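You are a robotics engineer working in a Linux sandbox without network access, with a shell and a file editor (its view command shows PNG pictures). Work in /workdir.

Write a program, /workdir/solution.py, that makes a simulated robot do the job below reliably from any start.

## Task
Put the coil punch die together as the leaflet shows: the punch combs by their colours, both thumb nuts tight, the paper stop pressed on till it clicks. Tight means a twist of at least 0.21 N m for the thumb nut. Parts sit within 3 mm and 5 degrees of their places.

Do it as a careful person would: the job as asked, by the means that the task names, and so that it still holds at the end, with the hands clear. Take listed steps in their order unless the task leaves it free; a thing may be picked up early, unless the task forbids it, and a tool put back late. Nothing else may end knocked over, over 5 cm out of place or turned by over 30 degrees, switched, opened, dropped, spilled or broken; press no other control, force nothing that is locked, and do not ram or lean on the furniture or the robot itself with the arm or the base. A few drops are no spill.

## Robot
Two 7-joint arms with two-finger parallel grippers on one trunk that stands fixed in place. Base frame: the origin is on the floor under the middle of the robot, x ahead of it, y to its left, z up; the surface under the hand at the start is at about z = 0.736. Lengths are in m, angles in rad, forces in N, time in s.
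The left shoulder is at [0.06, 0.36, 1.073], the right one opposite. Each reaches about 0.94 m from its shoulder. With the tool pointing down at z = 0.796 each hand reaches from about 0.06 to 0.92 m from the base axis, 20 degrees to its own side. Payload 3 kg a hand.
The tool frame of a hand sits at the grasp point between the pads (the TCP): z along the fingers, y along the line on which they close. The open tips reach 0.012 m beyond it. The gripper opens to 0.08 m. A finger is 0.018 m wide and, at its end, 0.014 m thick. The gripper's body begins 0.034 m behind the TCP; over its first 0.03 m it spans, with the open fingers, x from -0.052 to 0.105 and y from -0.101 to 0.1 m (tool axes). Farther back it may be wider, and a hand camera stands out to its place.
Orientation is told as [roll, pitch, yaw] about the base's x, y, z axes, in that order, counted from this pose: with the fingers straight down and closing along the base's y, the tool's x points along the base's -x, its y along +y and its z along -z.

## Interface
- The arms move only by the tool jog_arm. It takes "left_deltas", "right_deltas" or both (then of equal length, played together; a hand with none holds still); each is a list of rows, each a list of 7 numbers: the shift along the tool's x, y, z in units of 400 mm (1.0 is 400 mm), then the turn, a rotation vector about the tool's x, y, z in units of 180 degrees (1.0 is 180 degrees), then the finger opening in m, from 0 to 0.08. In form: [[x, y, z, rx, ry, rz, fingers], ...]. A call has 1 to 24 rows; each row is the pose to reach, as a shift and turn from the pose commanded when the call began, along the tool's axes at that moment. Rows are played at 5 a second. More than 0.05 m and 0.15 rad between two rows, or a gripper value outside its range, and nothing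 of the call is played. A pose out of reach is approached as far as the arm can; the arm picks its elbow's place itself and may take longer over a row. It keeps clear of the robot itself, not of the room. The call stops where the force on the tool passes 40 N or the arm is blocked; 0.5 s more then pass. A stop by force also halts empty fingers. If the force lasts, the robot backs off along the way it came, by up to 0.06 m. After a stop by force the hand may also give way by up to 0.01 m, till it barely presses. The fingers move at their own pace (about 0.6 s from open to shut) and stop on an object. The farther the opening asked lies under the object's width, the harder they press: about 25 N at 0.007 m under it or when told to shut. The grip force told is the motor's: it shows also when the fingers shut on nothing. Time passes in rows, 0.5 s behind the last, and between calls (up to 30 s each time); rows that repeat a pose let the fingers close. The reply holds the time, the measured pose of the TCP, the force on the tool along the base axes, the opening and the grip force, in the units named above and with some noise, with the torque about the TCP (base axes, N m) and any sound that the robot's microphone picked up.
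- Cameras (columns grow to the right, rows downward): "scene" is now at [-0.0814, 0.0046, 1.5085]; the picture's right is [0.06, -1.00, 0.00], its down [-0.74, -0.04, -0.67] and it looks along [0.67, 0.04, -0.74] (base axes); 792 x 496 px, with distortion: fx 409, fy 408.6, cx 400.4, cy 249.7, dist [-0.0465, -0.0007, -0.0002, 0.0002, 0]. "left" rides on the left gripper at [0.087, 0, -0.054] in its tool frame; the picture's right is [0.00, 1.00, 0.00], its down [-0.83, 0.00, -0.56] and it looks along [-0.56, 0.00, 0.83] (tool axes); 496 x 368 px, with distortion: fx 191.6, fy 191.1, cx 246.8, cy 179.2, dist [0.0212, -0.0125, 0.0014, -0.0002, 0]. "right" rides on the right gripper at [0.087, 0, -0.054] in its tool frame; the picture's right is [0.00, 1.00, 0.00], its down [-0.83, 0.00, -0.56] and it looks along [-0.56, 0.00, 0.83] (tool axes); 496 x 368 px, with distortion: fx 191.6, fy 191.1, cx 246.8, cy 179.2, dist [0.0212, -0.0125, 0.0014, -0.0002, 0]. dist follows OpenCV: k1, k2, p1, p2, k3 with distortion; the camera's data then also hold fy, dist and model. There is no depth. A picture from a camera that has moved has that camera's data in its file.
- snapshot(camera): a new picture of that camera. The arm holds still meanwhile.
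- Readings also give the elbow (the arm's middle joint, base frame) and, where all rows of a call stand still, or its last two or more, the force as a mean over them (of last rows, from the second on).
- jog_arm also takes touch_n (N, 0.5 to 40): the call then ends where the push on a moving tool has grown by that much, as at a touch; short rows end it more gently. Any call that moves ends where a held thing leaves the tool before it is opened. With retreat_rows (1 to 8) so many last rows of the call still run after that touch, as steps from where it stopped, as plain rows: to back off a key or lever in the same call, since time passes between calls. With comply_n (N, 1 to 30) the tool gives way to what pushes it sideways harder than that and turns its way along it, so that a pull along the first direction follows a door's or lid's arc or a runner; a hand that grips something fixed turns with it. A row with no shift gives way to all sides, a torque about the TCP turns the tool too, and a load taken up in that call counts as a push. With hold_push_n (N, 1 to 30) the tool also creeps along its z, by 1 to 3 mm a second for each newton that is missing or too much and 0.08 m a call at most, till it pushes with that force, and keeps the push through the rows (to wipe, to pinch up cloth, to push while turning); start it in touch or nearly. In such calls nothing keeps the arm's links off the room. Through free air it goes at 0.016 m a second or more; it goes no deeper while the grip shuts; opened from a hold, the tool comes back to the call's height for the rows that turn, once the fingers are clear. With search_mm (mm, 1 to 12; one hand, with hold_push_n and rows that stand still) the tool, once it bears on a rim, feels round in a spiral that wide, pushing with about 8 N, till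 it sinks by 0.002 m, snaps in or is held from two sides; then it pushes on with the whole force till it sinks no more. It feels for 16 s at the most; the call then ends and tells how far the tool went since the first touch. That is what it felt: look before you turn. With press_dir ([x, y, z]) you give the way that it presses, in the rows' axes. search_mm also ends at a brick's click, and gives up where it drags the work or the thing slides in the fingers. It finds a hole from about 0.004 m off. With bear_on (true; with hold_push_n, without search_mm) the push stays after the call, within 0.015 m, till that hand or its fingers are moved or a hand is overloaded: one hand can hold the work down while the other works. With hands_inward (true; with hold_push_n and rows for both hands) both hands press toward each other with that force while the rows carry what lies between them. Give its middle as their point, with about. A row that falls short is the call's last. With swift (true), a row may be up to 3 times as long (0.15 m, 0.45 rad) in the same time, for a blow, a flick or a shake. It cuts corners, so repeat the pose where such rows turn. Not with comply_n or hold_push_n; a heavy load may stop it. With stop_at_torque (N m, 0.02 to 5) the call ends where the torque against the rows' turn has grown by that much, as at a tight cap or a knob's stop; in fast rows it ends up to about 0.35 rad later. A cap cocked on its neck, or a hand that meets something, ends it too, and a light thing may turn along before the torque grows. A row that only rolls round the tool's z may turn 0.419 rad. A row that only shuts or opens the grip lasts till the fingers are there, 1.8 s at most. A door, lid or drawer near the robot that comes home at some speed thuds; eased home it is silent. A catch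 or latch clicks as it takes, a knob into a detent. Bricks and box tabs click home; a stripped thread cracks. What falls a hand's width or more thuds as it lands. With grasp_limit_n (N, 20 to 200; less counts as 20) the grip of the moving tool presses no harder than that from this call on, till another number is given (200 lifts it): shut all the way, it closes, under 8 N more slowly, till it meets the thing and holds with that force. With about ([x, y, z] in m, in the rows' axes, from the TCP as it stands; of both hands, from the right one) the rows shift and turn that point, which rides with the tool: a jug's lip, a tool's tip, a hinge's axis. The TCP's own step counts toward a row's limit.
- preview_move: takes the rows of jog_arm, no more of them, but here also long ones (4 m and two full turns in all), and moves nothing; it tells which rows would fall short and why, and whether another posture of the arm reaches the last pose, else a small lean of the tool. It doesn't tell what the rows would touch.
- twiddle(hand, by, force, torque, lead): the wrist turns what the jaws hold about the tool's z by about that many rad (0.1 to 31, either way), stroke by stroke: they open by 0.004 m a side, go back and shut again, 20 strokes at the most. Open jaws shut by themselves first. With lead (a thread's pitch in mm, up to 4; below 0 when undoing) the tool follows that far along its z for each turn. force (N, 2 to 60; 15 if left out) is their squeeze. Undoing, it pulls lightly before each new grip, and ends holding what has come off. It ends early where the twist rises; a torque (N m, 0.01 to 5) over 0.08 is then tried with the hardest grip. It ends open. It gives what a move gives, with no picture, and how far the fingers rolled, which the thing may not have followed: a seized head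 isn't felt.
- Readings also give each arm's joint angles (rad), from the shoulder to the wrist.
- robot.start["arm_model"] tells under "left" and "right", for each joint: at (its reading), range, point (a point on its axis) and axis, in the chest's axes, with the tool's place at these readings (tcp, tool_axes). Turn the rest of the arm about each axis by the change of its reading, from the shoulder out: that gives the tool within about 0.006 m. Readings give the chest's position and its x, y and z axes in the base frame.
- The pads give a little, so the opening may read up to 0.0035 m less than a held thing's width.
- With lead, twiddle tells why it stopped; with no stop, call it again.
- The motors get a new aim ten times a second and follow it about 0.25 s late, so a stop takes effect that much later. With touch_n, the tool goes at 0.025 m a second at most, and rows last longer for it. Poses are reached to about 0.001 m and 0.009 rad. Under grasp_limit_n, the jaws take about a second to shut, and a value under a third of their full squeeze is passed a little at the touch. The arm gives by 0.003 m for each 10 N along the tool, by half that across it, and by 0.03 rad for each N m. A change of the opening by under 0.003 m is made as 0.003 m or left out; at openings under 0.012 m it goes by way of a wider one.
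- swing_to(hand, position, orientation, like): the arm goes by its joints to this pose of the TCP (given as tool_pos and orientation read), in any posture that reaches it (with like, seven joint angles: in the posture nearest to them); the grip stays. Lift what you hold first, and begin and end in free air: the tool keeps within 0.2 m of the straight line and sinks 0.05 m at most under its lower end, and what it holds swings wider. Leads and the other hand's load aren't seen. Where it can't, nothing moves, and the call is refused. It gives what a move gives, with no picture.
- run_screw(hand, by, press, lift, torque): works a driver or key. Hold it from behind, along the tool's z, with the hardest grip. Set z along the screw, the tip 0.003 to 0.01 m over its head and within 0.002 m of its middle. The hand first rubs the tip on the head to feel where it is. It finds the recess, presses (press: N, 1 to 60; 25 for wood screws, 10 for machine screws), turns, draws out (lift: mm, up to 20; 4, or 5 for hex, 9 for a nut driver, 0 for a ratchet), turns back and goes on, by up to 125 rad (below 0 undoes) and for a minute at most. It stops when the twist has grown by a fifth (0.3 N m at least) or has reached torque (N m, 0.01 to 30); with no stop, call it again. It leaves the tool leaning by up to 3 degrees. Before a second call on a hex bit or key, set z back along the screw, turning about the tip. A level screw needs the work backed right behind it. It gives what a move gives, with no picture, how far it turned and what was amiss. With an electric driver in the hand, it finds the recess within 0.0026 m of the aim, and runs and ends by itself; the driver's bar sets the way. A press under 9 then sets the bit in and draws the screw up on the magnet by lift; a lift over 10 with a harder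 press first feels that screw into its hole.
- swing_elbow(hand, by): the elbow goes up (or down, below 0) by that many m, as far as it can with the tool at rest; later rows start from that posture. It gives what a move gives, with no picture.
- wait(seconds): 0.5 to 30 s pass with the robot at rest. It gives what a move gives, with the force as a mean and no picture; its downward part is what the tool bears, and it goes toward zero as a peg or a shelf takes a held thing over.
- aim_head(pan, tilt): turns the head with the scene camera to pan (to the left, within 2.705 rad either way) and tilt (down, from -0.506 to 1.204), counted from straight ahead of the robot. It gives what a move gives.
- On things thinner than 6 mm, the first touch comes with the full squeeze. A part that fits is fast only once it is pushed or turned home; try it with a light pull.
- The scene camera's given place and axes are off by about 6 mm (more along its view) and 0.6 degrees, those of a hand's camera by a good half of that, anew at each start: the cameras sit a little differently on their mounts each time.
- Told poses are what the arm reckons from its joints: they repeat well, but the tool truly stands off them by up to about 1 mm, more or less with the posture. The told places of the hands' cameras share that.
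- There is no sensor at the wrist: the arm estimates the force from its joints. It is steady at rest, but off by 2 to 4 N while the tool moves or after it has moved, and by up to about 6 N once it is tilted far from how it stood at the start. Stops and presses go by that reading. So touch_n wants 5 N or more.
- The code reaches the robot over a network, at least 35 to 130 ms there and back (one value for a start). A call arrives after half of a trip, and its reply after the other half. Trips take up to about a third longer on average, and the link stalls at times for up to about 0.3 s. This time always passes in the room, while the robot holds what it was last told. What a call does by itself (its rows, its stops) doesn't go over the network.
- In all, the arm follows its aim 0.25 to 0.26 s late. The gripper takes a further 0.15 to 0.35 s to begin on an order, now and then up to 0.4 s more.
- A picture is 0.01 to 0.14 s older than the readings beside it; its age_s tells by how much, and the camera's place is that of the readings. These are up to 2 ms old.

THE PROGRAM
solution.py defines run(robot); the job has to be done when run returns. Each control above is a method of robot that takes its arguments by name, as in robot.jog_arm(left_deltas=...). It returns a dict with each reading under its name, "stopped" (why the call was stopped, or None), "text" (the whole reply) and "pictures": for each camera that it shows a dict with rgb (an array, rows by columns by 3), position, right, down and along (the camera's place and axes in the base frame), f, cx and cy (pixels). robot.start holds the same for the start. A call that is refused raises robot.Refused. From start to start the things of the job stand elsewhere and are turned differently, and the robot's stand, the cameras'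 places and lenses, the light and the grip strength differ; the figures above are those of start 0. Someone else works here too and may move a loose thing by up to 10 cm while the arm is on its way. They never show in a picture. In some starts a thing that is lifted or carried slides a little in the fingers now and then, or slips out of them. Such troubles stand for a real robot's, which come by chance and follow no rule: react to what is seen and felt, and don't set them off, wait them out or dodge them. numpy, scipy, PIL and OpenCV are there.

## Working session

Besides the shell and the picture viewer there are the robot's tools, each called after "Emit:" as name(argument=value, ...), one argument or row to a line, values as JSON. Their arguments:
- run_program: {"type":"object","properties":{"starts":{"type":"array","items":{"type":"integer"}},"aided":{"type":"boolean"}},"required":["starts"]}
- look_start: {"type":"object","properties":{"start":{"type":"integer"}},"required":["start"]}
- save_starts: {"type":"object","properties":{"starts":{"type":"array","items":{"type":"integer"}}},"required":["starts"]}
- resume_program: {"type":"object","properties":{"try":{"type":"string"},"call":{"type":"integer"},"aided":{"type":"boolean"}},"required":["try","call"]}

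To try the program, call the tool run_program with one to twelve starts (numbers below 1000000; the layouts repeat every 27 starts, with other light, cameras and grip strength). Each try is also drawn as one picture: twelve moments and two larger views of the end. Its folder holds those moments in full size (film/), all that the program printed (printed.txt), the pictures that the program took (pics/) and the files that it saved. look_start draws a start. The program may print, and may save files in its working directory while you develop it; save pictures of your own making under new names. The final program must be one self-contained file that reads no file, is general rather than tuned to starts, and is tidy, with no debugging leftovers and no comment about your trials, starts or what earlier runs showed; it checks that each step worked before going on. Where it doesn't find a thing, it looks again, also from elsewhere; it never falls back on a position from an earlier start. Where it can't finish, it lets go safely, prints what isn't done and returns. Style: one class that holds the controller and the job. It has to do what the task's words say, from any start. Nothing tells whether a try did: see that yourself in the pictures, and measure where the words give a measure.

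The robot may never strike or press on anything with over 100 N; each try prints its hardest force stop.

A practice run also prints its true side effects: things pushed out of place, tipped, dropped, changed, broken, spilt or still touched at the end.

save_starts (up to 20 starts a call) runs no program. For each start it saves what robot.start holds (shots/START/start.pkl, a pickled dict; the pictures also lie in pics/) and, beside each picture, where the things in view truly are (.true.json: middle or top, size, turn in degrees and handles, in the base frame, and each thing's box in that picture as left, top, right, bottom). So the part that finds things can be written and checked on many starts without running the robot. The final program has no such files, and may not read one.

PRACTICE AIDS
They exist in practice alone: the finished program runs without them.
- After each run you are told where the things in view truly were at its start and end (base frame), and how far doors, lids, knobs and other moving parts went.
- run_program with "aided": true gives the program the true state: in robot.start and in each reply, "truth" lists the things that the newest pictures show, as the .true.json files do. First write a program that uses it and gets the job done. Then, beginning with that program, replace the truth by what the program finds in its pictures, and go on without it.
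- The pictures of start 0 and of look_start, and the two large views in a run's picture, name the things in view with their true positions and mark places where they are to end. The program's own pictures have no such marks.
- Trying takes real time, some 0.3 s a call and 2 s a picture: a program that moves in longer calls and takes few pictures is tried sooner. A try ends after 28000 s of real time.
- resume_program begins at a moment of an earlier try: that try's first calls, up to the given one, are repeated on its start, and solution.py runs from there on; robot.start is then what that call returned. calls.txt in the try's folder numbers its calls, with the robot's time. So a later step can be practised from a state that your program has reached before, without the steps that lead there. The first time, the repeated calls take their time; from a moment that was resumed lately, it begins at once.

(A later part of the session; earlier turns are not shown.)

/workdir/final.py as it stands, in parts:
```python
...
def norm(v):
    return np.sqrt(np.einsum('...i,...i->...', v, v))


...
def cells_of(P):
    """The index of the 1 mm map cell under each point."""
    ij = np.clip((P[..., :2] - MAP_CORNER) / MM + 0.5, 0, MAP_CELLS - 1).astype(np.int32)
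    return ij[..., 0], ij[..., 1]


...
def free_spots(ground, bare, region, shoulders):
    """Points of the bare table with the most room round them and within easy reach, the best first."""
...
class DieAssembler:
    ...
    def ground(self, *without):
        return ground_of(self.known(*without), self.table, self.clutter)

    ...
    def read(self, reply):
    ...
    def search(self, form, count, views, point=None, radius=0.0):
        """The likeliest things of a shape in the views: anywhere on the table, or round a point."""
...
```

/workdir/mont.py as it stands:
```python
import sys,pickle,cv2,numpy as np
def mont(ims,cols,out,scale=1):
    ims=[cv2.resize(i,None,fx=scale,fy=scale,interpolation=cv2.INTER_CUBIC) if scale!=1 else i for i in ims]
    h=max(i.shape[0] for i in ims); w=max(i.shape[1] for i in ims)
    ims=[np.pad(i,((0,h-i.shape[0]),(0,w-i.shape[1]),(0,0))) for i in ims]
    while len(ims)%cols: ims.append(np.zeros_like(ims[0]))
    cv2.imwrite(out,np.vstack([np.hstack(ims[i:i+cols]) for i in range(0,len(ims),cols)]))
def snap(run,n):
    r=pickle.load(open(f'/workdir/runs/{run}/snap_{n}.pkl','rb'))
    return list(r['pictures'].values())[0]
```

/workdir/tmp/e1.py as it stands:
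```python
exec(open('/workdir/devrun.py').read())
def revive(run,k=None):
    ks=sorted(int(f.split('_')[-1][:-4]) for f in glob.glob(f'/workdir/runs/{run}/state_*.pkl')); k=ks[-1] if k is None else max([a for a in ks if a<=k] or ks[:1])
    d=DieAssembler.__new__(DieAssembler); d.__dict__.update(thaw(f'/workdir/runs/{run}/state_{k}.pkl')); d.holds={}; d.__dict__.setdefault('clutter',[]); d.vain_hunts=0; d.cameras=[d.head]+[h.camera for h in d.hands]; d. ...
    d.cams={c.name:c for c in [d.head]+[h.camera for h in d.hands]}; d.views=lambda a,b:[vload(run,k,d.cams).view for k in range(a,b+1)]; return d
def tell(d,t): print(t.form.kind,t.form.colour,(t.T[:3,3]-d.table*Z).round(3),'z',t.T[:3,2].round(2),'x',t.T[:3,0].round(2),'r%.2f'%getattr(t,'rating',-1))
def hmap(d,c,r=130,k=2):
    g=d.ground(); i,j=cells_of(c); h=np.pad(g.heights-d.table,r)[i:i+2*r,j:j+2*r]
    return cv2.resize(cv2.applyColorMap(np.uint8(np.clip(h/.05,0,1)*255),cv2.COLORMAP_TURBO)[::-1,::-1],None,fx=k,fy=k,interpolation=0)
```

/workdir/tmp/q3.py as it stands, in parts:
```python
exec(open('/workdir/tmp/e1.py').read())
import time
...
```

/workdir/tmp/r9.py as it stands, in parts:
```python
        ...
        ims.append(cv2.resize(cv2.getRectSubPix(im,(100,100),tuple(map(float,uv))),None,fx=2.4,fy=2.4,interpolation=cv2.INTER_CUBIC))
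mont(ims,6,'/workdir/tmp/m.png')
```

```bash
cd /workdir && python - <<'E'
import glob,re,os
n=0;tot=0
for f in sorted(glob.glob('runs/0[23]*/log.txt')):
    L=open(f).read().split('\n'); r=f.split('/')[1]
    plans=sum(' PLAN ' in l for l in L); ev=[]
    for i,l in enumerate(L):
        if 'left the tool' in l:
            pl=[m for m in L[:i] if ' PLAN ' in m]
            if not pl: continue
            j=max(k for k in range(i) if ' PLAN ' in L[k])
            if any('DROPPED' in m for m in L[j:i+1]): continue
            h=[m for m in L[i:i+4] if 'HUNT' in m]
            ld=[m for m in L[j:i] if ' load ' in m]; dn=[m for m in L[j:i] if ' down ' in m]
            rt=[m for m in L[j:i] if ' route ' in m]
            t=float(l.split()[1])-float(dn[0].split()[1]) if dn else -1
            ev.append('%s %s t+%d %s %s'%(pl[-1].split()[4],l.split()[3][1:4],t,re.sub(r'\s+',' ',h[0].split('[')[-1]) if h else '-', 'leg%d/%s'%(int(l.split()[0])-int(rt[-1].split()[0]),rt[-1].split()[4]) if rt else ''))
    tot+=plans;n+=len(ev)
    if ev: print(r,plans,' | '.join(ev))
print(n,tot)
E
```

```text
020_start0 24 nut jog t+370 -  | nut jog t+3  0.726 -0.03 0.882]  | nut jog t+4 -  | nut jog t+4  0.725 -0.031 0.885]  | nut jog t+3  0.724 -0.028 0.884]  | nut jog t+3  0.724 -0.03 0.884]  | nut jog t+4 - 
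020_start3 23 plate jog t+3 -  | plate swi t+6 0.583 0.305 0.817] 
022_start31 21 stop swi t+8  0.62 -0.12 0.84]  | stop jog t+17 0.501 0.045 0.783] 
022_start37 21 ring swi t+9  0.68 -0.057 0.848] 
024_start29 37 comb swi t+7  0.598 -0.09 0.869]  | comb jog t+8 0.832 0.029 0.847]  | nut swi t+7  0.694 -0.048 0.836] 
025_start59 21 comb swi t+11  0.6 -0.13 0.812] 
025_start60 20 nut swi t+8  0.653 -0.076 0.876] 
028_start103 17 comb jog t+4  0.792 -0.082 0.793] 
028_start83 27 plate jog t+42 0.751 0.159 0.834] leg10/n1 | comb swi t+7  0.573 -0.08 0.822] leg1/n7 | nut swi t+7  0.752 -0.09 0.83 ] leg1/n1
030_start104 17 comb swi t+8  0.65 -0.202 0.853] leg1/n2
030_start110 26 comb swi t+8  0.592 -0.092 0.871] leg1/n6 | comb jog t+5  0.59 -0.091 0.784]  | comb swi t+9  0.79 -0.073 0.799] leg1/n2
030_start114 21 comb swi t+8  0.85 -0.146 0.866] leg2/n3 | plate jog t+4 0.889 0.411 0.795]  | plate swi t+8 - 
030_start130 23 nut swi t+7 0.649 0.065 0.853] leg1/n3 | nut swi t+9 0.57 0.102 0.847] leg2/n4 | nut jog t+4 0.516 0.08 0.787] 
031_start139 17 comb swi t+7  0.773 -0.01 0.823] leg1/n3
031_start145 18 nut jog t+4  0.663 -0.231 0.796] 
031_start156 21 comb swi t+10 0.725 0.053 0.855] leg2/n2
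033_start190 27 comb swi t+8  0.649 -0.08 0.804] leg1/n4
033_start200 28 plate jog t+5 0.596 0.386 0.794]  | comb swi t+7 0.496 0.149 0.792] leg1/n4
036_start218 22 ring swi t+7 0.729 0.033 0.858] leg1/n1 | plate swi t+8 0.75 0.262 0.887] leg1/n2 | comb swi t+7  0.668 -0.077 0.8 ] leg1/n1 | comb swi t+7  0.598 -0.087 0.874] leg1/n7 | comb swi t+10 0.78 0.018 0.863] leg2/n5
036_start219 31 pan jog t+5 0.449 0.267 0.782]  | ring swi t+8  0.561 -0.03 0.84 ] leg1/n1
036_start222 22 comb swi t+9  0.83 -0.264 0.839] leg1/n1 | comb jog t+5  0.668 -0.108 0.804]  | comb swi t+10 0.651 0.045 0.883] leg3/n4
036_start228 26 plate jog t+4 0.576 0.353 0.792] 
036_start233 31 pan jog t+5 0.5 0.127 0.788]  | comb swi t+10  0.683 -0.102 0.861] leg2/n4 | nut swi t+9  0.806 -0.078 0.878] leg2/n4 | nut jog t+5  0.499 -0.071 0.786] 
52 1299
```

```bash
cd /workdir && ./lg 036_start218 | awk '$1>=1080 && $1<=1330' | cut -c1-150 | grep -v "bear \[" | awk '!s[$0]++' | head -70
```

```text
1085 1662 195 found comb blue v215-217 [0.855 0. 0.018] 0.54
1085 1662 195 found comb blue v215-217 [0.854 0. 0.018] 0.56
1086 1668 207 SLIDE comb 0 [0.021 -0.013 0.] 2.737142573760126
1089 1684 208 pick v218 [-0.4 -0.5 -0.3] [1.2 0.2 0.6] 0.63 35.00
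1092 1689 208 down [0.5 -0.4 -0.3] F-0 w0.0 
1093 1692 208 down [0.2 -0.3 0.1] F0 w0.0 
1113 1717 212 found comb blue v219-221 [0.888 -0.095 0.015] 0.57
1114 1722 213 PLAN comb blue right > seat c3.1/3.1 w24 lean -30>40 drop 0
1118 1727 213 pick v222 [0.2 0.1 0.4] [0.1 -0.5 0.] 0.42 15.00
1121 1732 213 down [0.2 -0.4 -0.4] F1 w47.6 
1127 1738 213 load v224 [0.5 0. -0.1] [0. -0.1 -0.] r0.66 0.66 0.55 0.66 0.55
1127 1738 213 route n2 in 0.17(0.17,0.21) top 0.17 
1132 1745 213 load v225 [-0.1 0. 0.1] [0. 1.5 -0.] r0.58 0.05 0.37 0.58 0.44
1132 1745 213 die v225 [0.2 -0.1 -0.1] [0. 0. 0.] r0.74 381.75 0.74 0.77
1134 1750 213 down [0.1 0.2 -0.1] F-1 w23.2 
1135 1752 213 down [0.3 0. 0.9] F0 w23.2 
1140 1757 213 seat v226 [0.5 -0.6 -1.1] [0.9 1.1 0.1] r0.86
1141 1758 235 SLIDE comb 0 [-0.009 0.023 0.] 3.4396134051400677
1147 1789 236 pick v227 [0.1 -0.2 -0.2] [0.4 1.6 0.] 0.57 128.50
1150 1794 236 down [0.3 0.1 -0.3] F-0 w0.0 
1151 1796 236 down [-0.3 0.8 1.9] F3 w0.0 
1172 1821 239 found comb blue v228-230 [0.842 0.033 0.015] 0.64
1173 1825 241 PLAN comb blue left > seat c5.2/5.2 w24 lean 22>80 drop 10
1181 1841 242 pick v231 [-0.2 0.2 0.1] [0.2 0.9 0.7] 0.53 98.00
1184 1848 242 down [-0.4 -0.1 0.8] F1 w33.2 
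1185 1849 242 opening 0.0156
1186 1851 242 SETBACK the jaws did not close on the part
1202 1872 243 found comb blue v232-234 [0.851 0.04 0.012] 0.56
1203 1875 263 SLIDE comb 0 [-0.016 0.019 0.] 3.148344140473883
1207 1898 263 pick v235 [0.2 0.1 -0.1] [0.2 -0. 1.9] 0.48 109.00
1210 1903 263 down [-0.1 0.3 0.1] F-1 w0.0 
1211 1906 263 down [-0.1 0.6 1.9] F2 w0.0 
1230 1929 264 found comb blue v236-238 [0.835 0.058 0.013] 0.56
1231 1931 272 PLAN comb blue left > spot [0.59 -0.09] z0 c4.4/8.7 w41 lean 19>20 drop 0
1238 1952 272 pick v239 [0.2 -0.1 0.1] [-0.3 -1. 2.2] 0.64 144.00
1241 1957 273 down [-0.4 0.3 0.7] F0 w64.4 
1247 1963 273 load v241 [0.2 -0. 0.2] [-0.1 -0.7 0.] r0.51 -0.00 0.05 0.51 0.72
1247 1963 273 route n5 in 0.06(0.25,0.06) top 0.14 
1249 1967 273 <swing_to> heard: thud / stopped (left hand): the held thing left the tool (M)
1250 1968 273 SETBACK the part has slipped out of the jaws
1251 1969 273 HUNT comb [0.78 0.018 0.863]
1266 1989 276 found comb blue v242-245 [0.795 -0.028 0.027] 0.63
1278 2007 281 found comb blue v246-248 [0.794 -0.029 0.027] 0.50
1278 2007 281 found comb blue v246-248 [0.795 -0.029 0.027] 0.57
1279 2013 290 PLAN comb blue right > spot [0.59 -0.09] z0 c2.4/6.7 w16 lean -29>20 drop 0
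1287 2036 290 pick v249 [-0.1 0.2 -0.1] [0.6 -0.4 0.8] 0.50 114.00
1290 2041 290 down [0. -0.4 4.2] F0 w26.0 STOP
1291 2043 290 down [0.1 0.1 0.4] F1 w26.0 
1297 2048 290 load v251 [-0.7 0.2 -0.7] [0.1 3. -0.1] r0.20 0.04 0.10 0.20 0.24
1298 2049 290 route n2 in 0.06(0.25,0.06) top 0.09 
1303 2055 290 load v252 [-0.3 0.1 -0.3] [0. 1.2 -0.1] r0.27 0.08 0.13 0.27 0.36
1305 2058 290 down [-0.3 0.6 16.2] F1 w15.2 STOP
1306 2059 290 route n1 in 0.05(0.05,0.06) top 0.05 
1310 2062 291 load v253 [0.1 0.2 0.1] [0. -0. -0.] r0.36 0.11 0.05 0.36 0.40
1312 2065 291 down [-0.1 0.5 16.2] F1 w15.2 STOP
1312 2065 291 SETBACK the part does not go home
1313 2066 291 route n2 in 0.05(0.05,0.05) top 0.05 
1316 2074 291 down [-0.2 -0. 31.5] F-0 w15.2 STOP
1330 2091 298 found comb blue v254-256 [0.601 -0.098 0.013] 0.50
```

```bash
cd /workdir && ./lg 036_start218 | awk '$1>=770 && $1<=830' | cut -c1-150 | awk '!s[$0]++' | tail -22; ./lg 036_start225 | awk '$1>=895 && $1<=915' | cut -c1-150;  ./lg 036_start222 | awk '$1>=920 && $1<=940' | cut -c1-150; cat > tmp/q1.py <<'E'
exec(open('/workdir/tmp/e1.py').read())
from mont import mont
ims=[]
for r,k,p in (('036_start218',827,(.598,-.087)),('036_start222',938,(.614,-.029)),('036_start225',913,(.571,-.161))):
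    d=revive(r,k); g=d.ground(); h=g.heights-d.table
    im=cv2.applyColorMap(np.uint8(np.clip(h/.1,0,1)*255),cv2.COLORMAP_TURBO)
    c=lambda P: np.stack(cells_of(np.array(P))[::-1],-1)
    cv2.polylines(im,[np.int32(c(d.region))],True,(255,255,255),3); cv2.circle(im,tuple(map(int,c(p))),10,(0,0,255),-1)
    sh=np.array([h.arm.points[1] for h in d.hands])
    for n,s in enumerate(itertools.islice(free_spots(g,d.bare,d.region,sh),4)): cv2.putText(im,str(n),tuple(map(int,c(s))),0,1,(255,255,255),2); cv2.circle(im,tuple(map(int,c(s))),5,(255,255,255),-1)
    a=c((.25,-.65)); b=c((1.15,.8)); im=im[a[1]:b[1],a[0]:b[0]][::-1,::-1]
    ims.append(cv2.resize(im,None,fx=.36,fy=.36,interpolation=cv2.INTER_AREA))
mont(ims,3,'/workdir/tmp/m.png')
E
export OMP_NUM_THREADS=1; python tmp/q1.py
```

```text
 775 1217 172 pick v149 [-0.1 0.3 0.] [0.8 -0.3 -0.2] 0.58 140.00
 778 1222 172 down [-0. -0.1 0.2] F-0 w47.2 
 784 1228 172 load v151 [0.1 0. 0.1] [0.2 1.2 -0.1] r0.54 0.17 0.28 0.54 0.70
 785 1229 172 route n3 in 0.05(0.20,0.05) top 0.08 
 791 1237 172 load v152 [-0.3 -0. -0.3] [-0.1 -1.8 0.] r0.56 0.14 0.31 0.56 0.64
 793 1240 172 down [-0.3 -0.2 6.4] F0 w42.4 STOP
 808 1259 173 found comb yellow v153-155 [0.591 -0.094 0.008] 0.55
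 808 1259 173 found comb yellow v153-155 [0.59 -0.094 0.008] 0.63
 809 1260 176 PLAN comb yellow left > seat c3.3/3.3 w24 lean -2>90 drop 11
 817 1276 176 pick v156 [-0.4 0.5 -0.3] [0.8 1.6 0.9] 0.72 114.00
 820 1282 176 down [-0.1 0.1 0.8] F0 w33.6 
 826 1287 176 load v158 [-0.2 0.2 -0.5] [-0. 1.5 -0.1] r0.70 0.21 0.06 0.70 0.49
 826 1287 177 route n7 in 0.06(0.06,0.23) top 0.30 
 827 1289 177 <swing_to> stopped (left hand): the held thing left the tool (M)
 828 1290 177 SETBACK the part has slipped out of the jaws
 829 1292 177 HUNT comb [0.598 -0.087 0.874]
 903 1357 193 pick v171 [0.4 -0.8 -0.1] [-0.3 -0.7 0.1] 0.83 91.00
 906 1362 193 down [0.2 -0.3 -0.3] F2 w37.9 
 912 1367 193 load v173 [-0.7 0.2 0.] [0. -0.9 -0.] r0.67 0.11 0.11 0.67 0.68
 912 1367 194 route n1 in 0.04(0.04,0.13) top 0.08 
 913 1369 194 DROPPED sleeve [0.571 -0.161 0.082] 7/24
 921 1492 278 found sleeve black v172-174 [0.659 -0.455 0.011] 0.63
 921 1492 278 found sleeve black v172-174 [0.659 -0.455 0.011] 0.63
 922 1494 283 PLAN sleeve black right > seat c1.3/1.3 w22 lean -21>70 drop 0
 926 1503 283 pick v175 [-0. 0.2 -0.2] [-1. 0.1 -0.5] 0.62 90.00
 929 1508 283 down [0.1 0.2 -0.3] F-1 w46.1 
 935 1514 283 load v177 [-0. 0.2 0.3] [0. 1.2 0.] r0.58 0.36 0.30 0.58 0.61
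 935 1514 283 route n3 in 0.01(0.01,0.08) top 0.19 
 938 1519 283 DROPPED sleeve [0.614 -0.029 0.186] 35/48
```

View /workdir/tmp/m.png

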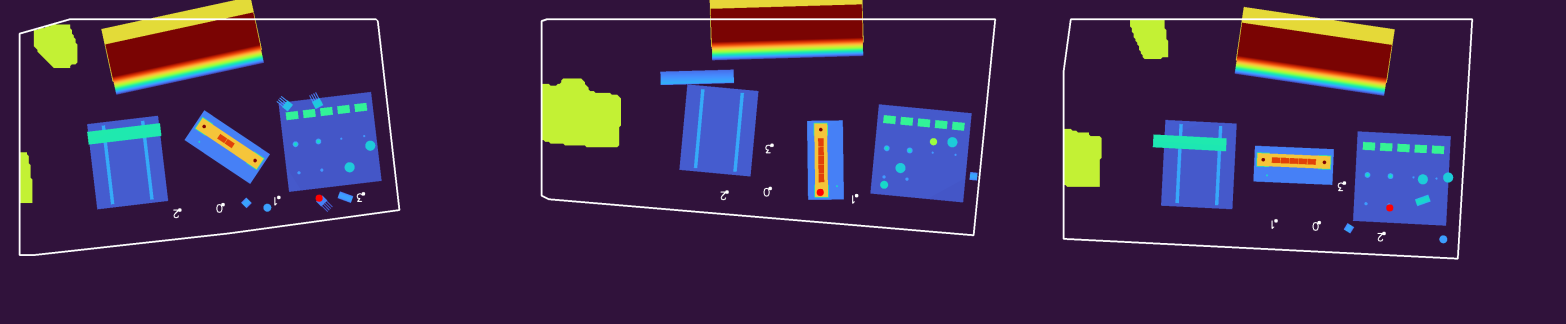

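```bash
cd /workdir; ./lg 036_start219 | awk '($1>=160 && $1<=183)||($1>=325 && $1<=342)||($1>=500 && $1<=532)||($1>=715 && $1<=734)' | cut -c1-150 | grep -v route| awk '!s[$0]++' ; ./lg 036_start241 | awk '($1>=175 && $1<=202)' | cut -c1-150 | grep -v route
```

```text
 161 274 88 load v34 [1.2 -0.9 1.3] [-0.1 0.3 -0.1] r0.42 0.37 0.48 0.42 0.66
 168 289 88 load v35 [0.1 -0.4 0.1] [-0. -0.2 -0.1] r0.39 0.01 0.16 0.39 0.58
 168 289 88 die v35 [0. -0.1 0.] [0. 0. -0.1] r0.45 179.00 0.45 0.49
 170 293 88 down [0.5 -0.4 -0.6] F0 w24.8 
 171 295 88 down [-0.2 -0.6 13.9] F0 w24.8 STOP
 172 302 88 <jog_arm>  [-0.0007, -0.0029, -0.004] /  it sank and bears again, or is held from two sides (M)
 172 302 88 down [-0.5 2.3 9.7] F-1 w24.8 
 173 319 88 <jog_arm>  [-0.0028, 0.0024, -0.0011]
 173 319 88 down [2.9 0.6 8.6] F10 w24.8 
 178 329 88 load v36 [-0.2 -0. 0.] [-0.1 0.2 0.2] r0.42 0.04 0.07 0.42 0.54
 178 329 88 die v36 [0.1 -0.1 0.] [0. 0. -0.1] r0.46 182.00 0.46 0.51
 180 333 88 down [0.3 -0.6 -0.6] F2 w24.8 
 181 334 88 down [0.1 -0.7 12.4] F3 w24.8 STOP
 182 341 88 <jog_arm>  [-0.0027, -0.0028, -0.0039] /  it sank and bears again, or is held from two sides (M)
 182 341 88 down [1.8 2.3 8.6] F2 w24.8 
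 183 358 88 <jog_arm>  [0.0012, -0.0002, -0.0003]
 183 358 88 down [0.6 2.2 8.] F0 w25.0 
 183 358 88 SETBACK the part does not go home
 325 553 97 load v65 [0.5 0.2 -0.3] [0. 0.4 -0.] r0.69 0.10 0.11 0.69 0.81
 331 560 97 load v66 [-0. 0.2 -0.1] [0. 0.1 0.] r0.71 0.07 0.07 0.71 0.81
 331 560 97 die v66 [-0.1 -0.1 0.] [0. -0. -0.1] r0.71 38.00 0.71 0.63
 333 564 97 down [0. -0.5 5.3] F-7 w35.9 STOP
 334 581 97 <jog_arm>  [0.0014, 0.0001, -0.0001]
 334 581 97 down [-1.1 -0.9 77.2] F-2 w35.9 
 339 585 97 load v67 [0.2 0.1 -0.] [0. 0.5 -0.1] r0.72 0.07 0.12 0.72 0.82
 339 585 97 die v67 [0. -0.2 0.] [0. -0. -0.] r0.68 38.00 0.68 0.61
 341 589 98 down [0.5 0.1 5.4] F-7 w35.9 STOP
 342 606 98 <jog_arm>  [0.0012, -0.0007, -0.0001]
 342 606 98 down [-0.9 0.6 77.3] F-1 w35.9 
 342 606 98 SETBACK the part does not go home
 504 830 110 load v97 [-0.1 0.3 -0.1] [0. -2.1 -0.] r0.71 0.12 0.10 0.71 0.71
 509 835 110 load v98 [0.1 -0. 0.] [-0. -0.4 -0.] r0.64 -0.05 0.11 0.64 0.68
 509 835 110 die v98 [0.1 0.1 0.] [-0. 0. -0.1] r0.76 608.25 0.76 0.77
 511 839 110 down [0.1 -0.2 -0.5] F-2 w24.8 
 512 844 110 <jog_arm> stops so far: 1, the hardest at 40 N /  the force on the tool passed its limit at 40 N (the readings are from after the stop) (
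 512 844 110 down [-0.2 0.2 0.9] F-4 w24.8 STOP
 517 850 110 seat v99 [-0. -0.5 0.6] [0.8 0.7 0.] r0.76
 531 867 111 found plate gold v100-102 [0.707 0.389 0.015] 0.90
 532 868 120 SLIDE plate 0.0356 [-0.013 -0.008 0.] 1.449296045264837
 720 1142 141 load v139 [0. 0. -0.] [0.1 -1. 0.] r0.28 -0.37 0.34 0.28 0.43
 720 1142 141 die v139 [0.1 -0.1 0.1] [0. 0. 0.] r0.57 302.25 0.57 0.68
 722 1146 141 down [0. -0.1 0.5] F2 w15.6 
 723 1149 141 <jog_arm> stops so far: 1, the hardest at 40 N
 723 1149 141 down [0.3 -0.3 3.2] F2 w15.6 STOP
 724 1154 141 <jog_arm>  [-0.0008, -0.001, 0.0] / stops so far: 1, the hardest at 40 N /  it sank and bears again, or is held from two sides (M)
 724 1154 141 down [0.8 0.8 3.2] F2 w15.6 
 729 1160 141 load v140 [-0.2 0. -0.6] [0. -1. -0.] r0.33 0.12 0.17 0.33 0.45
 729 1160 141 die v140 [0.2 0.1 0.1] [-0. 0. -0.1] r0.52 321.25 0.52 0.63
 731 1164 141 down [0.5 -0.3 -0.1] F0 w15.6 
 732 1167 141 <jog_arm> stops so far: 1, the hardest at 40 N
 732 1167 141 down [1. -0.1 7.5] F-1 w15.6 STOP
 733 1174 141 <jog_arm>  [0.0001, 0.0012, -0.0001] / stops so far: 1, the hardest at 40 N /  it sank and bears again, or is held from two sides (M)
 733 1174 141 down [0.8 -1.2 3.6] F1 w15.6 
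 734 1185 141 <jog_arm>  [-0.0014, -0.0009, 0.0] / stops so far: 1, the hardest at 40 N /  it sank and bears again, or is held from two sides (M)
 734 1185 141 down [2.1 -0. 3.8] F-1 w15.6 
 734 1185 141 SETBACK the part does not go home
 175 319 100 pick v37 [0.2 0. -0.7] [-0. 0.5 0.1] 0.76 154.00
 178 324 100 down [-0.1 -0.2 0.8] F5 w49.3 
 184 329 101 load v39 [0.4 0.1 -0.5] [0.1 0.1 -0.1] r0.69 0.13 0.13 0.69 0.69
 189 337 101 load v40 [-0.1 0.2 0.2] [0. -0.9 0.1] r0.61 0.00 0.11 0.61 0.53
 189 337 101 die v40 [0. -0.2 -0.] [0. -0. -0.1] r0.64 157.75 0.64 0.66
 191 341 101 down [-0.6 -0.2 -0.1] F2 w26.0 
 192 343 101 down [-0. -0.6 3.4] F3 w26.0 STOP
 193 361 101 <jog_arm>  [0.0031, 0.0012, 0.0]
 193 361 101 down [1.9 -3.4 3.3] F10 w26.0 
 198 371 101 load v41 [-0.1 -0.1 -0.] [-0. -0.2 -0.] r0.64 0.07 0.00 0.64 0.46
 198 371 101 die v41 [-0.1 0. -0.1] [0. -0. -0.] r0.64 148.00 0.64 0.67
 200 375 101 down [0.4 0.3 -0.2] F2 w26.0 
 201 377 101 down [-0.1 -0.3 3.3] F3 w26.0 STOP
 202 395 101 <jog_arm>  [-0.0034, 0.0031, 0.0]
 202 395 101 down [2. 3.7 3.3] F10 w26.0 
 202 395 101 SETBACK the part does not go home
```

```bash
cd /workdir; python build.py && cp final.py solution.py && cp final.py old/final_037.py && head -40 solution.py; grep -n "#" solution.py | cut -c1-130; grep -nE "open\(|pickle|truth|note\(|import " solution.py; grep -niE "trial|\brun [0-9]|start [0-9]|earlier run|debug" solution.py
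```

```text
2329 lines; long: []
unknown attrs set()
unused []
"""Puts the coil punch die together.

Every thing is a rigid shape whose edges are fitted to the pictures. Holds, postures and paths are chosen against a map
of the table's heights. Each part is lowered by touch, and counts as seated only once a picture shows it at its place.
Poses are 4x4 matrices in the base frame.
"""
import itertools
from functools import partial
from types import SimpleNamespace as Record

import cv2
import numpy as np
from scipy.linalg import block_diag
from scipy.spatial.transform import Rotation

X, Y, Z = np.eye(3)
MM = 0.001


# ---------------------------------------------------------------- geometry

def frame(p=(0, 0, 0), R=None):
    """A 4x4 pose from a place and a rotation matrix."""
    T = np.eye(4)
    T[:3, 3] = p
    if R is not None:
        T[:3, :3] = R
    return T


def turn(axis, angle=1.0):
    """A 4x4 pose that turns about an axis through the origin."""
    return frame(R=Rotation.from_rotvec(np.asarray(axis, float) * angle).as_matrix())


def inv(T):
    return frame(-T[:3, :3].T @ T[:3, 3], T[:3, :3].T)


def apply(T, P):
20:# ---------------------------------------------------------------- geometry
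145:# ---------------------------------------------------------------- the table top as a map of heights
176:# ---------------------------------------------------------------- shapes and their edges
177:# An edge row holds: place, direction, the normals of its two faces, their widths, 'shows only as an outline',
178:# and how telling the point is for a first search.
272:# ---------------------------------------------------------------- pictures
368:# ---------------------------------------------------------------- fitting shapes to pictures
469:# ---------------------------------------------------------------- the robot's own shape
589:# ---------------------------------------------------------------- the things of the job (sizes in mm, as they look)
654:# ---------------------------------------------------------------- finding things
657:COLOURS = {  # hue, saturation and brightness: each counts fully between its middle numbers
670:SEARCH = {  # in mm: the grid's step, the radius that shows the colour, the radius tried, the heights of the middle
1031:# ---------------------------------------------------------------- planning: holds, postures and paths
1423:# ---------------------------------------------------------------- the controller and the job
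1459:    # ---- what is known
1490:    # ---- moving
1609:    # ---- seeing
1840:    # ---- planning
1947:    # ---- handling
2245:    # ---- the job
7:import itertools
8:from functools import partial
9:from types import SimpleNamespace as Record
11:import cv2
12:import numpy as np
13:from scipy.linalg import block_diag
14:from scipy.spatial.transform import Rotation
```

Emit:
run_program(
  starts=[270,272,273,274,276,278,290,295],
  aided=false,
)

```text
start 270: the program ran to its end; ended at 1573 s after 824 calls; force stops 0; side effects: none; picture: runs/037_start270/film.png
truly, at the start (base frame, m): die shoe middle [0.639, -0.027, 0.792], turned -2.0 degrees; chip pan middle [0.654, 0.091, 0.745], turned -29.0 degrees; die plate middle [0.566, 0.336, 0.763], turned -96.0 degrees; guide plate middle [0.489, 0.344, 0.747], turned -84.0 degrees; top bar middle [0.702, 0.174, 0.742], turned 168.0 degrees; punch comb middle [0.635, -0.146, 0.754], turned -36.0 degrees; punch comb middle [0.665, -0.241, 0.772], turned -96.0 degrees; punch comb middle [0.584, -0.342, 0.755], turned 29.0 degrees; punch comb middle [0.61, -0.28, 0.754], turned -175.0 degrees; punch comb middle [0.634, -0.184, 0.754], turned 97.0 degrees; spacer ring middle [0.565, -0.135, 0.749], turned -84.0 degrees; pillar sleeve middle [0.506, -0.21, 0.756], turned 66.0 degrees; spacer ring middle [0.568, -0.212, 0.749], turned -96.0 degrees; pillar sleeve middle [0.792, -0.329, 0.746], turned 1.0 degrees; thumb nut middle [0.561, -0.259, 0.755], turned -78.0 degrees; thumb nut middle [0.494, -0.293, 0.755], turned -155.0 degrees
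truly, at the end (base frame, m): die shoe middle [0.639, -0.027, 0.792], turned -2.0 degrees; die plate middle [0.639, -0.014, 0.777], turned -2.0 degrees; guide plate middle [0.639, -0.014, 0.793], turned -2.0 degrees; top bar middle [0.639, -0.014, 0.826], turned 178.0 degrees; pillar sleeve middle [0.554, -0.012, 0.81], turned 124.0 degrees; thumb nut middle [0.554, -0.012, 0.841], turned -52.0 degrees; thumb nut middle [0.724, -0.018, 0.841], turned -179.0 degrees; paper stop middle [0.565, -0.055, 0.772], turned -107.0 degrees; binding disc middle [0.624, 0.628, 0.762], turned -96.0 degrees; binding disc middle [0.629, 0.673, 0.762], turned -96.0 degrees; binding disc middle [0.633, 0.719, 0.762], turned -96.0 degrees
The thumb nut stood a twist of 0.62 N m.
The thumb nut stood a twist of 0.64 N m.
The die is put together.

start 272: the program ran to its end; ended at 2043 s after 1045 calls; force stops 0; side effects: none; picture: runs/037_start272/film.png
truly, at the start (base frame, m): die shoe middle [0.74, 0.168, 0.794], turned -124.0 degrees; chip pan middle [0.576, 0.197, 0.746], turned 109.0 degrees; die plate middle [0.618, 0.435, 0.764], turned -83.0 degrees; guide plate middle [0.696, 0.449, 0.765], turned -81.0 degrees; top bar middle [0.777, 0.454, 0.765], turned -83.0 degrees; punch comb middle [0.861, 0.009, 0.755], turned -38.0 degrees; punch comb middle [0.803, -0.077, 0.755], turned 28.0 degrees; punch comb middle [0.821, -0.196, 0.755], turned -177.0 degrees; punch comb middle [0.693, -0.071, 0.755], turned 93.0 degrees; punch comb middle [0.87, -0.078, 0.755], turned 117.0 degrees; spacer ring middle [0.748, -0.022, 0.76], turned -83.0 degrees; pillar sleeve middle [0.687, 0.033, 0.748], turned 12.0 degrees; spacer ring middle [0.75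, -0.131, 0.75], turned -77.0 degrees; pillar sleeve middle [0.572, 0.057, 0.748], turned 163.0 degrees; thumb nut middle [0.684, -0.172, 0.756], turned -120.0 degrees; thumb nut middle [0.744, -0.229, 0.756], turned 166.0 degrees
truly, at the end (base frame, m): die shoe middle [0.739, 0.168, 0.794], turned -124.0 degrees; chip pan middle [0.75, 0.161, 0.762], turned 56.0 degrees; die plate middle [0.749, 0.161, 0.778], turned -124.0 degrees; guide plate middle [0.75, 0.161, 0.795], turned -124.0 degrees; top bar middle [0.75, 0.161, 0.828], turned -124.0 degrees; pillar sleeve middle [0.702, 0.091, 0.812], turned 175.0 degrees; thumb nut middle [0.797, 0.232, 0.843], turned -103.0 degrees; thumb nut middle [0.702, 0.091, 0.843], turned -180.0 degrees; paper stop middle [0.754, 0.245, 0.773], turned 116.0 degrees; binding disc middle [0.613, 0.733, 0.763], turned -83.0 degrees; binding disc middle [0.607, 0.778, 0.763], turned -83.0 degrees
Setback with the comb: the part is not where it was
Setback with the comb: the part has slipped out of the jaws
Setback with the comb: the part has slipped out of the jaws
The thumb nut stood a twist of 0.25 N m.
The thumb nut stood a twist of 0.45 N m.
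The die is put together.

start 273: the program ran to its end; ended at 1800 s after 965 calls; force stops 0; side effects: none; picture: runs/037_start273/film.png
truly, at the start (base frame, m): die shoe middle [0.581, 0.055, 0.794], turned 164.0 degrees; chip pan middle [0.45, 0.272, 0.746], turned 68.0 degrees; die plate middle [0.558, 0.37, 0.764], turned -90.0 degrees; guide plate middle [0.706, 0.389, 0.753], turned -179.0 degrees; top bar middle [0.796, 0.212, 0.743], turned 95.0 degrees; punch comb middle [0.773, -0.032, 0.758], turned -84.0 degrees; punch comb middle [0.776, -0.239, 0.755], turned -154.0 degrees; punch comb middle [0.809, -0.338, 0.76], turned -77.0 degrees; punch comb middle [0.819, -0.252, 0.759], turned -18.0 degrees; punch comb middle [0.782, -0.162, 0.758], turned -79.0 degrees; spacer ring middle [0.602, -0.117, 0.75], turned -113.0 degrees; pillar sleeve middle [0.657, 0.194, 0.748], turned 32.0 degrees; spacer ring middle [0.644, -0.203, 0.75], turned -82.0 degrees; pillar sleeve middle [0.712, -0.34, 0.748], turned 137.0 degrees; thumb nut middle [0.593, -0.171, 0.756], turned -151.0 degrees; thumb nut middle [0.659, -0.315, 0.756], turned 90.0 degrees
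truly, at the end (base frame, m): die shoe middle [0.581, 0.055, 0.794], turned 164.0 degrees; die plate middle [0.578, 0.044, 0.778], turned -16.0 degrees; guide plate middle [0.578, 0.044, 0.795], turned 164.0 degrees; top bar middle [0.578, 0.044, 0.828], turned 164.0 degrees; thumb nut middle [0.496, 0.067, 0.843], turned -152.0 degrees; thumb nut middle [0.66, 0.02, 0.843], turned 88.0 degrees; paper stop middle [0.659, 0.065, 0.773], turned -130.0 degrees; binding disc middle [0.567, 0.662, 0.763], turned -87.0 degrees; binding disc middle [0.564, 0.708, 0.763], turned -87.0 degrees; binding disc middle [0.562, 0.754, 0.763], turned -87.0 degrees; binding disc middle [0.56, 0.8, 0.763], turned -87.0 degrees; binding disc middle [0.645, 0.689, 0.763], turned -87.0 degrees
The thumb nut stood a twist of 0.49 N m.
The thumb nut stood a twist of 0.46 N m.
The die is put together.

start 274: the program ran to its end; ended at 1788 s after 995 calls; force stops 0; side effects: none; picture: runs/037_start274/film.png
truly, at the start (base frame, m): die shoe middle [0.6, 0.181, 0.794], turned 99.0 degrees; chip pan middle [0.728, 0.233, 0.747], turned 110.0 degrees; die plate middle [0.557, 0.431, 0.765], turned -89.0 degrees; guide plate middle [0.467, 0.275, 0.744], turned -100.0 degrees; top bar middle [0.724, 0.409, 0.754], turned 178.0 degrees; punch comb middle [0.789, -0.019, 0.758], turned 124.0 degrees; punch comb middle [0.681, -0.15, 0.756], turned -18.0 degrees; punch comb middle [0.791, -0.2, 0.76], turned -53.0 degrees; punch comb middle [0.718, -0.181, 0.774], turned -89.0 degrees; punch comb middle [0.78, -0.134, 0.758], turned 104.0 degrees; spacer ring middle [0.657, -0.046, 0.751], turned -102.0 degrees; pillar sleeve middle [0.501, 0.128, 0.748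], turned -50.0 degrees; spacer ring middle [0.582, -0.137, 0.751], turned -86.0 degrees; pillar sleeve middle [0.5, 0.064, 0.748], turned -167.0 degrees; thumb nut middle [0.573, -0.088, 0.757], turned -13.0 degrees; thumb nut middle [0.653, -0.212, 0.757], turned -148.0 degrees
truly, at the end (base frame, m): die shoe middle [0.6, 0.181, 0.794], turned 99.0 degrees; chip pan middle [0.588, 0.179, 0.763], turned 99.0 degrees; die plate middle [0.587, 0.179, 0.779], turned -81.0 degrees; guide plate middle [0.587, 0.179, 0.796], turned -81.0 degrees; top bar middle [0.587, 0.179, 0.829], turned 99.0 degrees; punch comb middle [0.58, 0.228, 0.801], turned 99.0 degrees; punch comb middle [0.584, 0.203, 0.8], turned -82.0 degrees; punch comb middle [0.588, 0.179, 0.799], turned -81.0 degrees; punch comb middle [0.591, 0.154, 0.8], turned -81.0 degrees; thumb nut middle [0.575, 0.263, 0.844], turned 16.0 degrees; thumb nut middle [0.601, 0.095, 0.844], turned -133.0 degrees; paper stop middle [0.641, 0.114, 0.774], turned -161.0 degrees; binding disc middle [0.585, 0.727, 0.764], turned -89.0 degrees; binding disc middle [0.584, 0.773, 0.764], turned -89.0 degrees
Setback with the plate: the part does not go home
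Setback with the comb: the part has slipped out of the jaws
Setback with the comb: the part has slipped out of the jaws
The thumb nut stood a twist of 0.32 N m.
The thumb nut stood a twist of 0.26 N m.
The die is put together.

start 276: the program ran to its end; ended at 2290 s after 1270 calls; force stops 1, the hardest at 47 N; side effects: none; picture: runs/037_start276/film.png
truly, at the start (base frame, m): die shoe middle [0.779, -0.048, 0.805], turned -9.0 degrees; chip pan middle [0.588, 0.077, 0.758], turned 104.0 degrees; die plate middle [0.706, 0.26, 0.776], turned -95.0 degrees; guide plate middle [0.818, 0.254, 0.777], turned -96.0 degrees; top bar middle [0.933, 0.313, 0.76], turned -88.0 degrees; punch comb middle [0.868, -0.183, 0.769], turned 135.0 degrees; punch comb middle [0.833, -0.322, 0.767], turned 177.0 degrees; punch comb middle [0.833, -0.389, 0.767], turned -67.0 degrees; punch comb middle [0.875, -0.374, 0.77], turned 51.0 degrees; punch comb middle [0.758, -0.288, 0.767], turned 73.0 degrees; spacer ring middle [0.736, -0.214, 0.772], turned -95.0 degrees; pillar sleeve middle [0.659, -0.455, 0.76], turned -6.0 degrees; spacer ring middle [0.7, -0.319, 0.762], turned -78.0 degrees; pillar sleeve middle [0.635, -0.207, 0.769], turned 27.0 degrees; thumb nut middle [0.682, -0.252, 0.768], turned -96.0 degrees; thumb nut middle [0.753, -0.396, 0.768], turned -137.0 degrees
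truly, at the end (base frame, m): die shoe middle [0.685, -0.051, 0.805], turned 10.0 degrees; die plate middle [0.683, -0.04, 0.79], turned -170.0 degrees; guide plate middle [0.682, -0.04, 0.807], turned -170.0 degrees; top bar middle [0.682, -0.04, 0.84], turned -170.0 degrees; pillar sleeve middle [0.599, -0.055, 0.823], turned 85.0 degrees; thumb nut middle [0.599, -0.054, 0.855], turned -99.0 degrees; thumb nut middle [0.766, -0.025, 0.855], turned -129.0 degrees; paper stop middle [0.619, -0.094, 0.785], turned 145.0 degrees
Setback with the comb: the part has slipped out of the jaws
Setback with the comb: the part has slipped out of the jaws
Setback with the comb: it found no way there; nothing moved
Setback with the comb: the part has slipped out of the jaws
Setback with the plate: the part has slipped out of the jaws
The thumb nut stood a twist of 0.58 N m.
The thumb nut stood a twist of 0.53 N m.
The die is put together.

start 278: the program ran to its end; ended at 1941 s after 1029 calls; force stops 0; side effects: none; picture: runs/037_start278/film.png
truly, at the start (base frame, m): die shoe middle [0.71, 0.085, 0.791], turned 129.0 degrees; chip pan middle [0.519, 0.066, 0.743], turned 79.0 degrees; die plate middle [0.611, 0.338, 0.761], turned -95.0 degrees; guide plate middle [0.691, 0.332, 0.762], turned -95.0 degrees; top bar middle [0.842, 0.348, 0.748], turned 27.0 degrees; punch comb middle [0.681, -0.095, 0.755], turned -168.0 degrees; punch comb middle [0.721, -0.237, 0.771], turned -95.0 degrees; punch comb middle [0.68, -0.288, 0.752], turned -105.0 degrees; punch comb middle [0.76, -0.295, 0.752], turned -38.0 degrees; punch comb middle [0.771, -0.226, 0.745], turned 63.0 degrees; spacer ring middle [0.69, -0.139, 0.747], turned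 -90.0 degrees; pillar sleeve middle [0.464, -0.139, 0.745], turned -123.0 degrees; spacer ring middle [0.643, -0.175, 0.747], turned -96.0 degrees; pillar sleeve middle [0.844, -0.262, 0.745], turned 94.0 degrees; thumb nut middle [0.586, -0.179, 0.753], turned 144.0 degrees; thumb nut middle [0.61, -0.279, 0.753], turned -86.0 degrees
truly, at the end (base frame, m): die shoe middle [0.692, 0.085, 0.791], turned 122.0 degrees; chip pan middle [0.681, 0.081, 0.759], turned 121.0 degrees; die plate middle [0.682, 0.079, 0.775], turned -58.0 degrees; guide plate middle [0.682, 0.08, 0.792], turned -58.0 degrees; top bar middle [0.682, 0.08, 0.825], turned -58.0 degrees; thumb nut middle [0.638, 0.152, 0.84], turned 123.0 degrees; thumb nut middle [0.727, 0.007, 0.84], turned -91.0 degrees
Setback with the comb: the place above the work is out of reach
Setback with the comb: it found no way there; nothing moved
The thumb nut stood a twist of 0.66 N m.
The thumb nut stood a twist of 0.61 N m.
The die is put together.

start 290: the program ran to its end; ended at 1770 s after 994 calls; force stops 0; side effects: none; picture: runs/037_start290/film.png
truly, at the start (base frame, m): die shoe middle [0.693, 0.272, 0.806], turned -2.0 degrees; chip pan middle [0.598, 0.06, 0.758], turned 12.0 degrees; die plate middle [0.657, 0.487, 0.776], turned -88.0 degrees; guide plate middle [0.726, 0.46, 0.777], turned -90.0 degrees; top bar middle [0.806, 0.461, 0.777], turned -90.0 degrees; punch comb middle [0.796, 0.022, 0.767], turned -88.0 degrees; punch comb middle [0.895, -0.131, 0.771], turned -32.0 degrees; punch comb middle [0.804, -0.239, 0.772], turned -18.0 degrees; punch comb middle [0.872, -0.214, 0.771], turned 41.0 degrees; punch comb middle [0.765, -0.042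, 0.767], turned 110.0 degrees; spacer ring middle [0.642, -0.028, 0.762], turned -115.0 degrees; pillar sleeve middle [0.601, 0.137, 0.76], turned -33.0 degrees; spacer ring middle [0.707, -0.045, 0.762], turned -94.0 degrees; pillar sleeve middle [0.738, 0.087, 0.76], turned 60.0 degrees; thumb nut middle [0.718, -0.184, 0.768], turned 84.0 degrees; thumb nut middle [0.724, -0.258, 0.764], turned 1.0 degrees
truly, at the end (base frame, m): die shoe middle [0.693, 0.272, 0.806], turned -2.0 degrees; chip pan middle [0.693, 0.284, 0.774], turned -2.0 degrees; die plate middle [0.693, 0.284, 0.79], turned -1.0 degrees; guide plate middle [0.693, 0.284, 0.807], turned -1.0 degrees; top bar middle [0.693, 0.284, 0.84], turned -2.0 degrees; spacer ring middle [0.608, 0.287, 0.798], turned -103.0 degrees; pillar sleeve middle [0.608, 0.287, 0.824], turned 101.0 degrees; thumb nut middle [0.608, 0.287, 0.855], turned 42.0 degrees; thumb nut middle [0.778, 0.282, 0.855], turned 2.0 degrees; paper stop middle [0.619, 0.243, 0.785], turned -77.0 degrees
Setback with the comb: it found no way there; nothing moved
Setback with the comb: it found no way there; nothing moved
The thumb nut stood a twist of 0.29 N m.
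The thumb nut stood a twist of 0.29 N m.
The die is put together.

start 295: the program ran to its end; ended at 2773 s after 1825 calls; force stops 0; side effects: none; picture: runs/037_start295/film.png
truly, at the start (base frame, m): die shoe middle [0.775, 0.124, 0.805], turned 88.0 degrees; chip pan middle [0.565, 0.119, 0.758], turned 130.0 degrees; die plate middle [0.683, 0.405, 0.776], turned -95.0 degrees; guide plate middle [0.741, 0.398, 0.777], turned -95.0 degrees; top bar middle [0.82, 0.391, 0.777], turned -95.0 degrees; punch comb middle [0.778, -0.029, 0.769], turned 143.0 degrees; punch comb middle [0.797, -0.158, 0.767], turned 27.0 degrees; punch comb middle [0.784, -0.232, 0.781], turned -82.0 degrees; punch comb middle [0.838, -0.219, 0.77], turned 120.0 degrees; punch comb middle [0.732, -0.138, 0.767], turned -70.0 degrees; spacer ring middle [0.644, -0.09, 0.762], turned -76.0 degrees; pillar sleeve middle [0.851, -0.033, 0.759], turned 87.0 degrees; spacer ring middle [0.642, -0.146, 0.762], turned -85.0 degrees; pillar sleeve middle [0.548, -0.296, 0.763], turned -118.0 degrees; thumb nut middle [0.711, -0.228, 0.768], turned -105.0 degrees; thumb nut middle [0.656, -0.24, 0.768], turned 161.0 degrees
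truly, at the end (base frame, m): die shoe middle [0.746, 0.113, 0.805], turned 71.0 degrees; chip pan middle [0.735, 0.117, 0.774], turned 71.0 degrees; die plate middle [0.735, 0.117, 0.79], turned -109.0 degrees; guide plate middle [0.735, 0.117, 0.807], turned -109.0 degrees; top bar middle [0.82, 0.391, 0.777], turned -95.0 degrees; punch comb middle [0.751, 0.164, 0.812], turned -109.0 degrees; punch comb middle [0.727, 0.093, 0.811], turned 72.0 degrees; punch comb middle [0.735, 0.117, 0.81], turned 71.0 degrees; punch comb middle [0.981, -0.233, 0.757], turned 52.0 degrees; punch comb middle [0.719, 0.07, 0.812], turned 72.0 degrees; pillar sleeve middle [0.851, -0.033, 0.759], turned 87.0 degrees; pillar sleeve middle [0.548, -0.296, 0.763], turned -118.0 degrees; thumb nut middle [0.711, -0.228, 0.768], turned -105.0 degrees; thumb nut middle [0.656, -0.24, 0.768], turned 161.0 degrees; paper stop middle [0.592, -0.191, 0.779], turned -90.0 degrees
Setback with the comb: the part has slipped out of the jaws
Setback with the comb: the part is not to be seen
Setback with the comb: the part is not to be seen
Setback with the comb: the part is not to be seen
Setback with the comb: the part is not to be seen
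Not done: yellow comb, sleeve, sleeve, top bar, thumb nut, thumb nut, paper stop
```

```bash
cd /workdir; ls runs/037_start295 | head; grep -n "left the tool" -B4 -A2 runs/037_start295/calls.txt | cut -c1-250; cat > tmp/slips.py <<'E'
import glob,re,os,numpy as np,sys
out={'real':[],'forced':[]}
num=lambda s:np.array([float(x) for x in s.split()])
for f in sorted(glob.glob('runs/0[2-9]*/log.txt')):
    L=open(f).read().split('\n'); r=f.split('/')[1]
    if r<(sys.argv[1] if len(sys.argv)>1 else '022'): continue
    for i,l in enumerate(L):
        if 'has slipped' in l:
            js=[k for k in range(i) if ' PLAN ' in L[k]]
            if not js or 'HUNT' not in L[i+1]: continue
            j=js[-1]; kind='forced' if any('DROPPED' in m for m in L[j:i+1]) else 'real'
            p=num(L[i+1].split('[')[1].split(']')[0])
            e=next((k for k in range(i+2,len(L)) if re.search('PLAN|SLIDE|SETBACK|END|STEP',L[k])),len(L))
            part=' '.join(L[j].split()[4:6])
            fs=[m for m in L[i:e] if 'found '+part in m and '[' in m and float(m.split(']')[1].split()[0])>.4]
            q=num(fs[0].split('[')[1].split(']')[0]) if fs else None
            dist=np.linalg.norm((q-p)[:2]) if q is not None else 9
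            w=re.search(r'w\d+ lean \S+',L[j]).group(0); how='jog' if any('jog_arm' in m and 'left the tool' in m for m in L[j:i]) else 'sw'
            out[kind].append((part.split()[0],dist,p[2]-.74,w,how,r))
for k in out:
    print(k)
    for kind in sorted({a[0] for a in out[k]}):
        A=sorted([a for a in out[k] if a[0]==kind],key=lambda a:a[2])
        print(' ',kind,' '.join('h%.0f:%.0f%s'%(a[2]*100,a[1]*100,'(%s,%s)'%(a[3].replace(' lean ','/').split('>')[0],a[4]) if k=='real' else '') for a in A))
E
python tmp/slips.py
```

```text
calls.txt
film
film.png
pics
printed.txt
solution.py
real
  comb h4:2(w24/40,jog) h5:5(w24/-2,sw) h5:2(w24/-1,jog) h6:2(w22/30,sw) h6:1(w24/2,sw) h6:4(w16/-21,sw) h6:8(w24/28,jog) h7:6(w41/-2,sw) h8:1(w24/21,sw) h8:2(w16/39,sw) h10:6(w16/-10,sw) h11:1(w24/20,jog) h11:2(w16/0,sw) h12:4(w16/0,sw) h12:0(w43/-2,sw) h12:5(w41/19,sw) h13:14(w16/30,sw) h13:3(w24/-0,sw) h13:12(w24/-12,sw) h13:900(w24/-2,sw) h14:13(w24/-8,sw)
  nut h5:0(w28/50,jog) h5:1(w28/39,jog) h6:0(w28/-1,jog) h9:4(w28/-1,sw) h10:15(w28/-1,sw) h11:9(w28/49,sw) h11:19(w28/-1,sw) h14:10(w28/-0,sw) h14:31(w28/-29,sw)
  pan h4:1(w26/20,jog) h5:1(w26/25,jog)
  plate h5:1(w36/19,jog) h5:0(w36/10,jog) h6:0(w36/35,jog) h9:0(w36/20,jog) h15:4(w36/5,sw)
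  ring h10:1(w25/9,sw) h11:2(w25/0,sw) h12:1(w25/2,sw)
  stop h4:0(w20/-30,jog) h10:4(w20/41,sw)
forced
  comb h3:2 h4:1 h5:1 h6:3 h7:1 h7:1 h8:3 h10:4 h11:3 h11:4 h12:0 h12:0 h13:14 h13:5 h13:5 h14:12 h15:9 h15:900 h16:11 h16:0 h17:6 h19:26
  nut h6:0 h7:0 h8:7 h9:0 h10:7 h10:0 h12:7 h13:1 h13:18 h18:0
  pan h12:0 h14:3 h14:2 h14:3 h17:4 h22:8 h22:5 h23:7
  plate h7:0 h8:0 h8:0 h10:0 h10:7 h10:0 h12:0 h13:0 h14:0 h14:0 h15:0 h15:0 h15:7 h16:5 h16:0 h16:0 h17:0 h17:1 h18:0 h18:0 h19:0
  ring h6:0 h7:0 h7:1 h8:2 h8:6 h10:0 h13:0 h14:0 h14:0 h14:6 h15:0 h17:0 h18:5 h18:0 h19:1 h19:0
  sleeve h6:0 h7:1 h7:900 h10:1 h12:3 h15:0 h15:0 h17:14 h19:0 h20:900
  stop h4:5 h5:1 h6:2 h7:3 h8:0 h10:2 h11:6 h14:6
```

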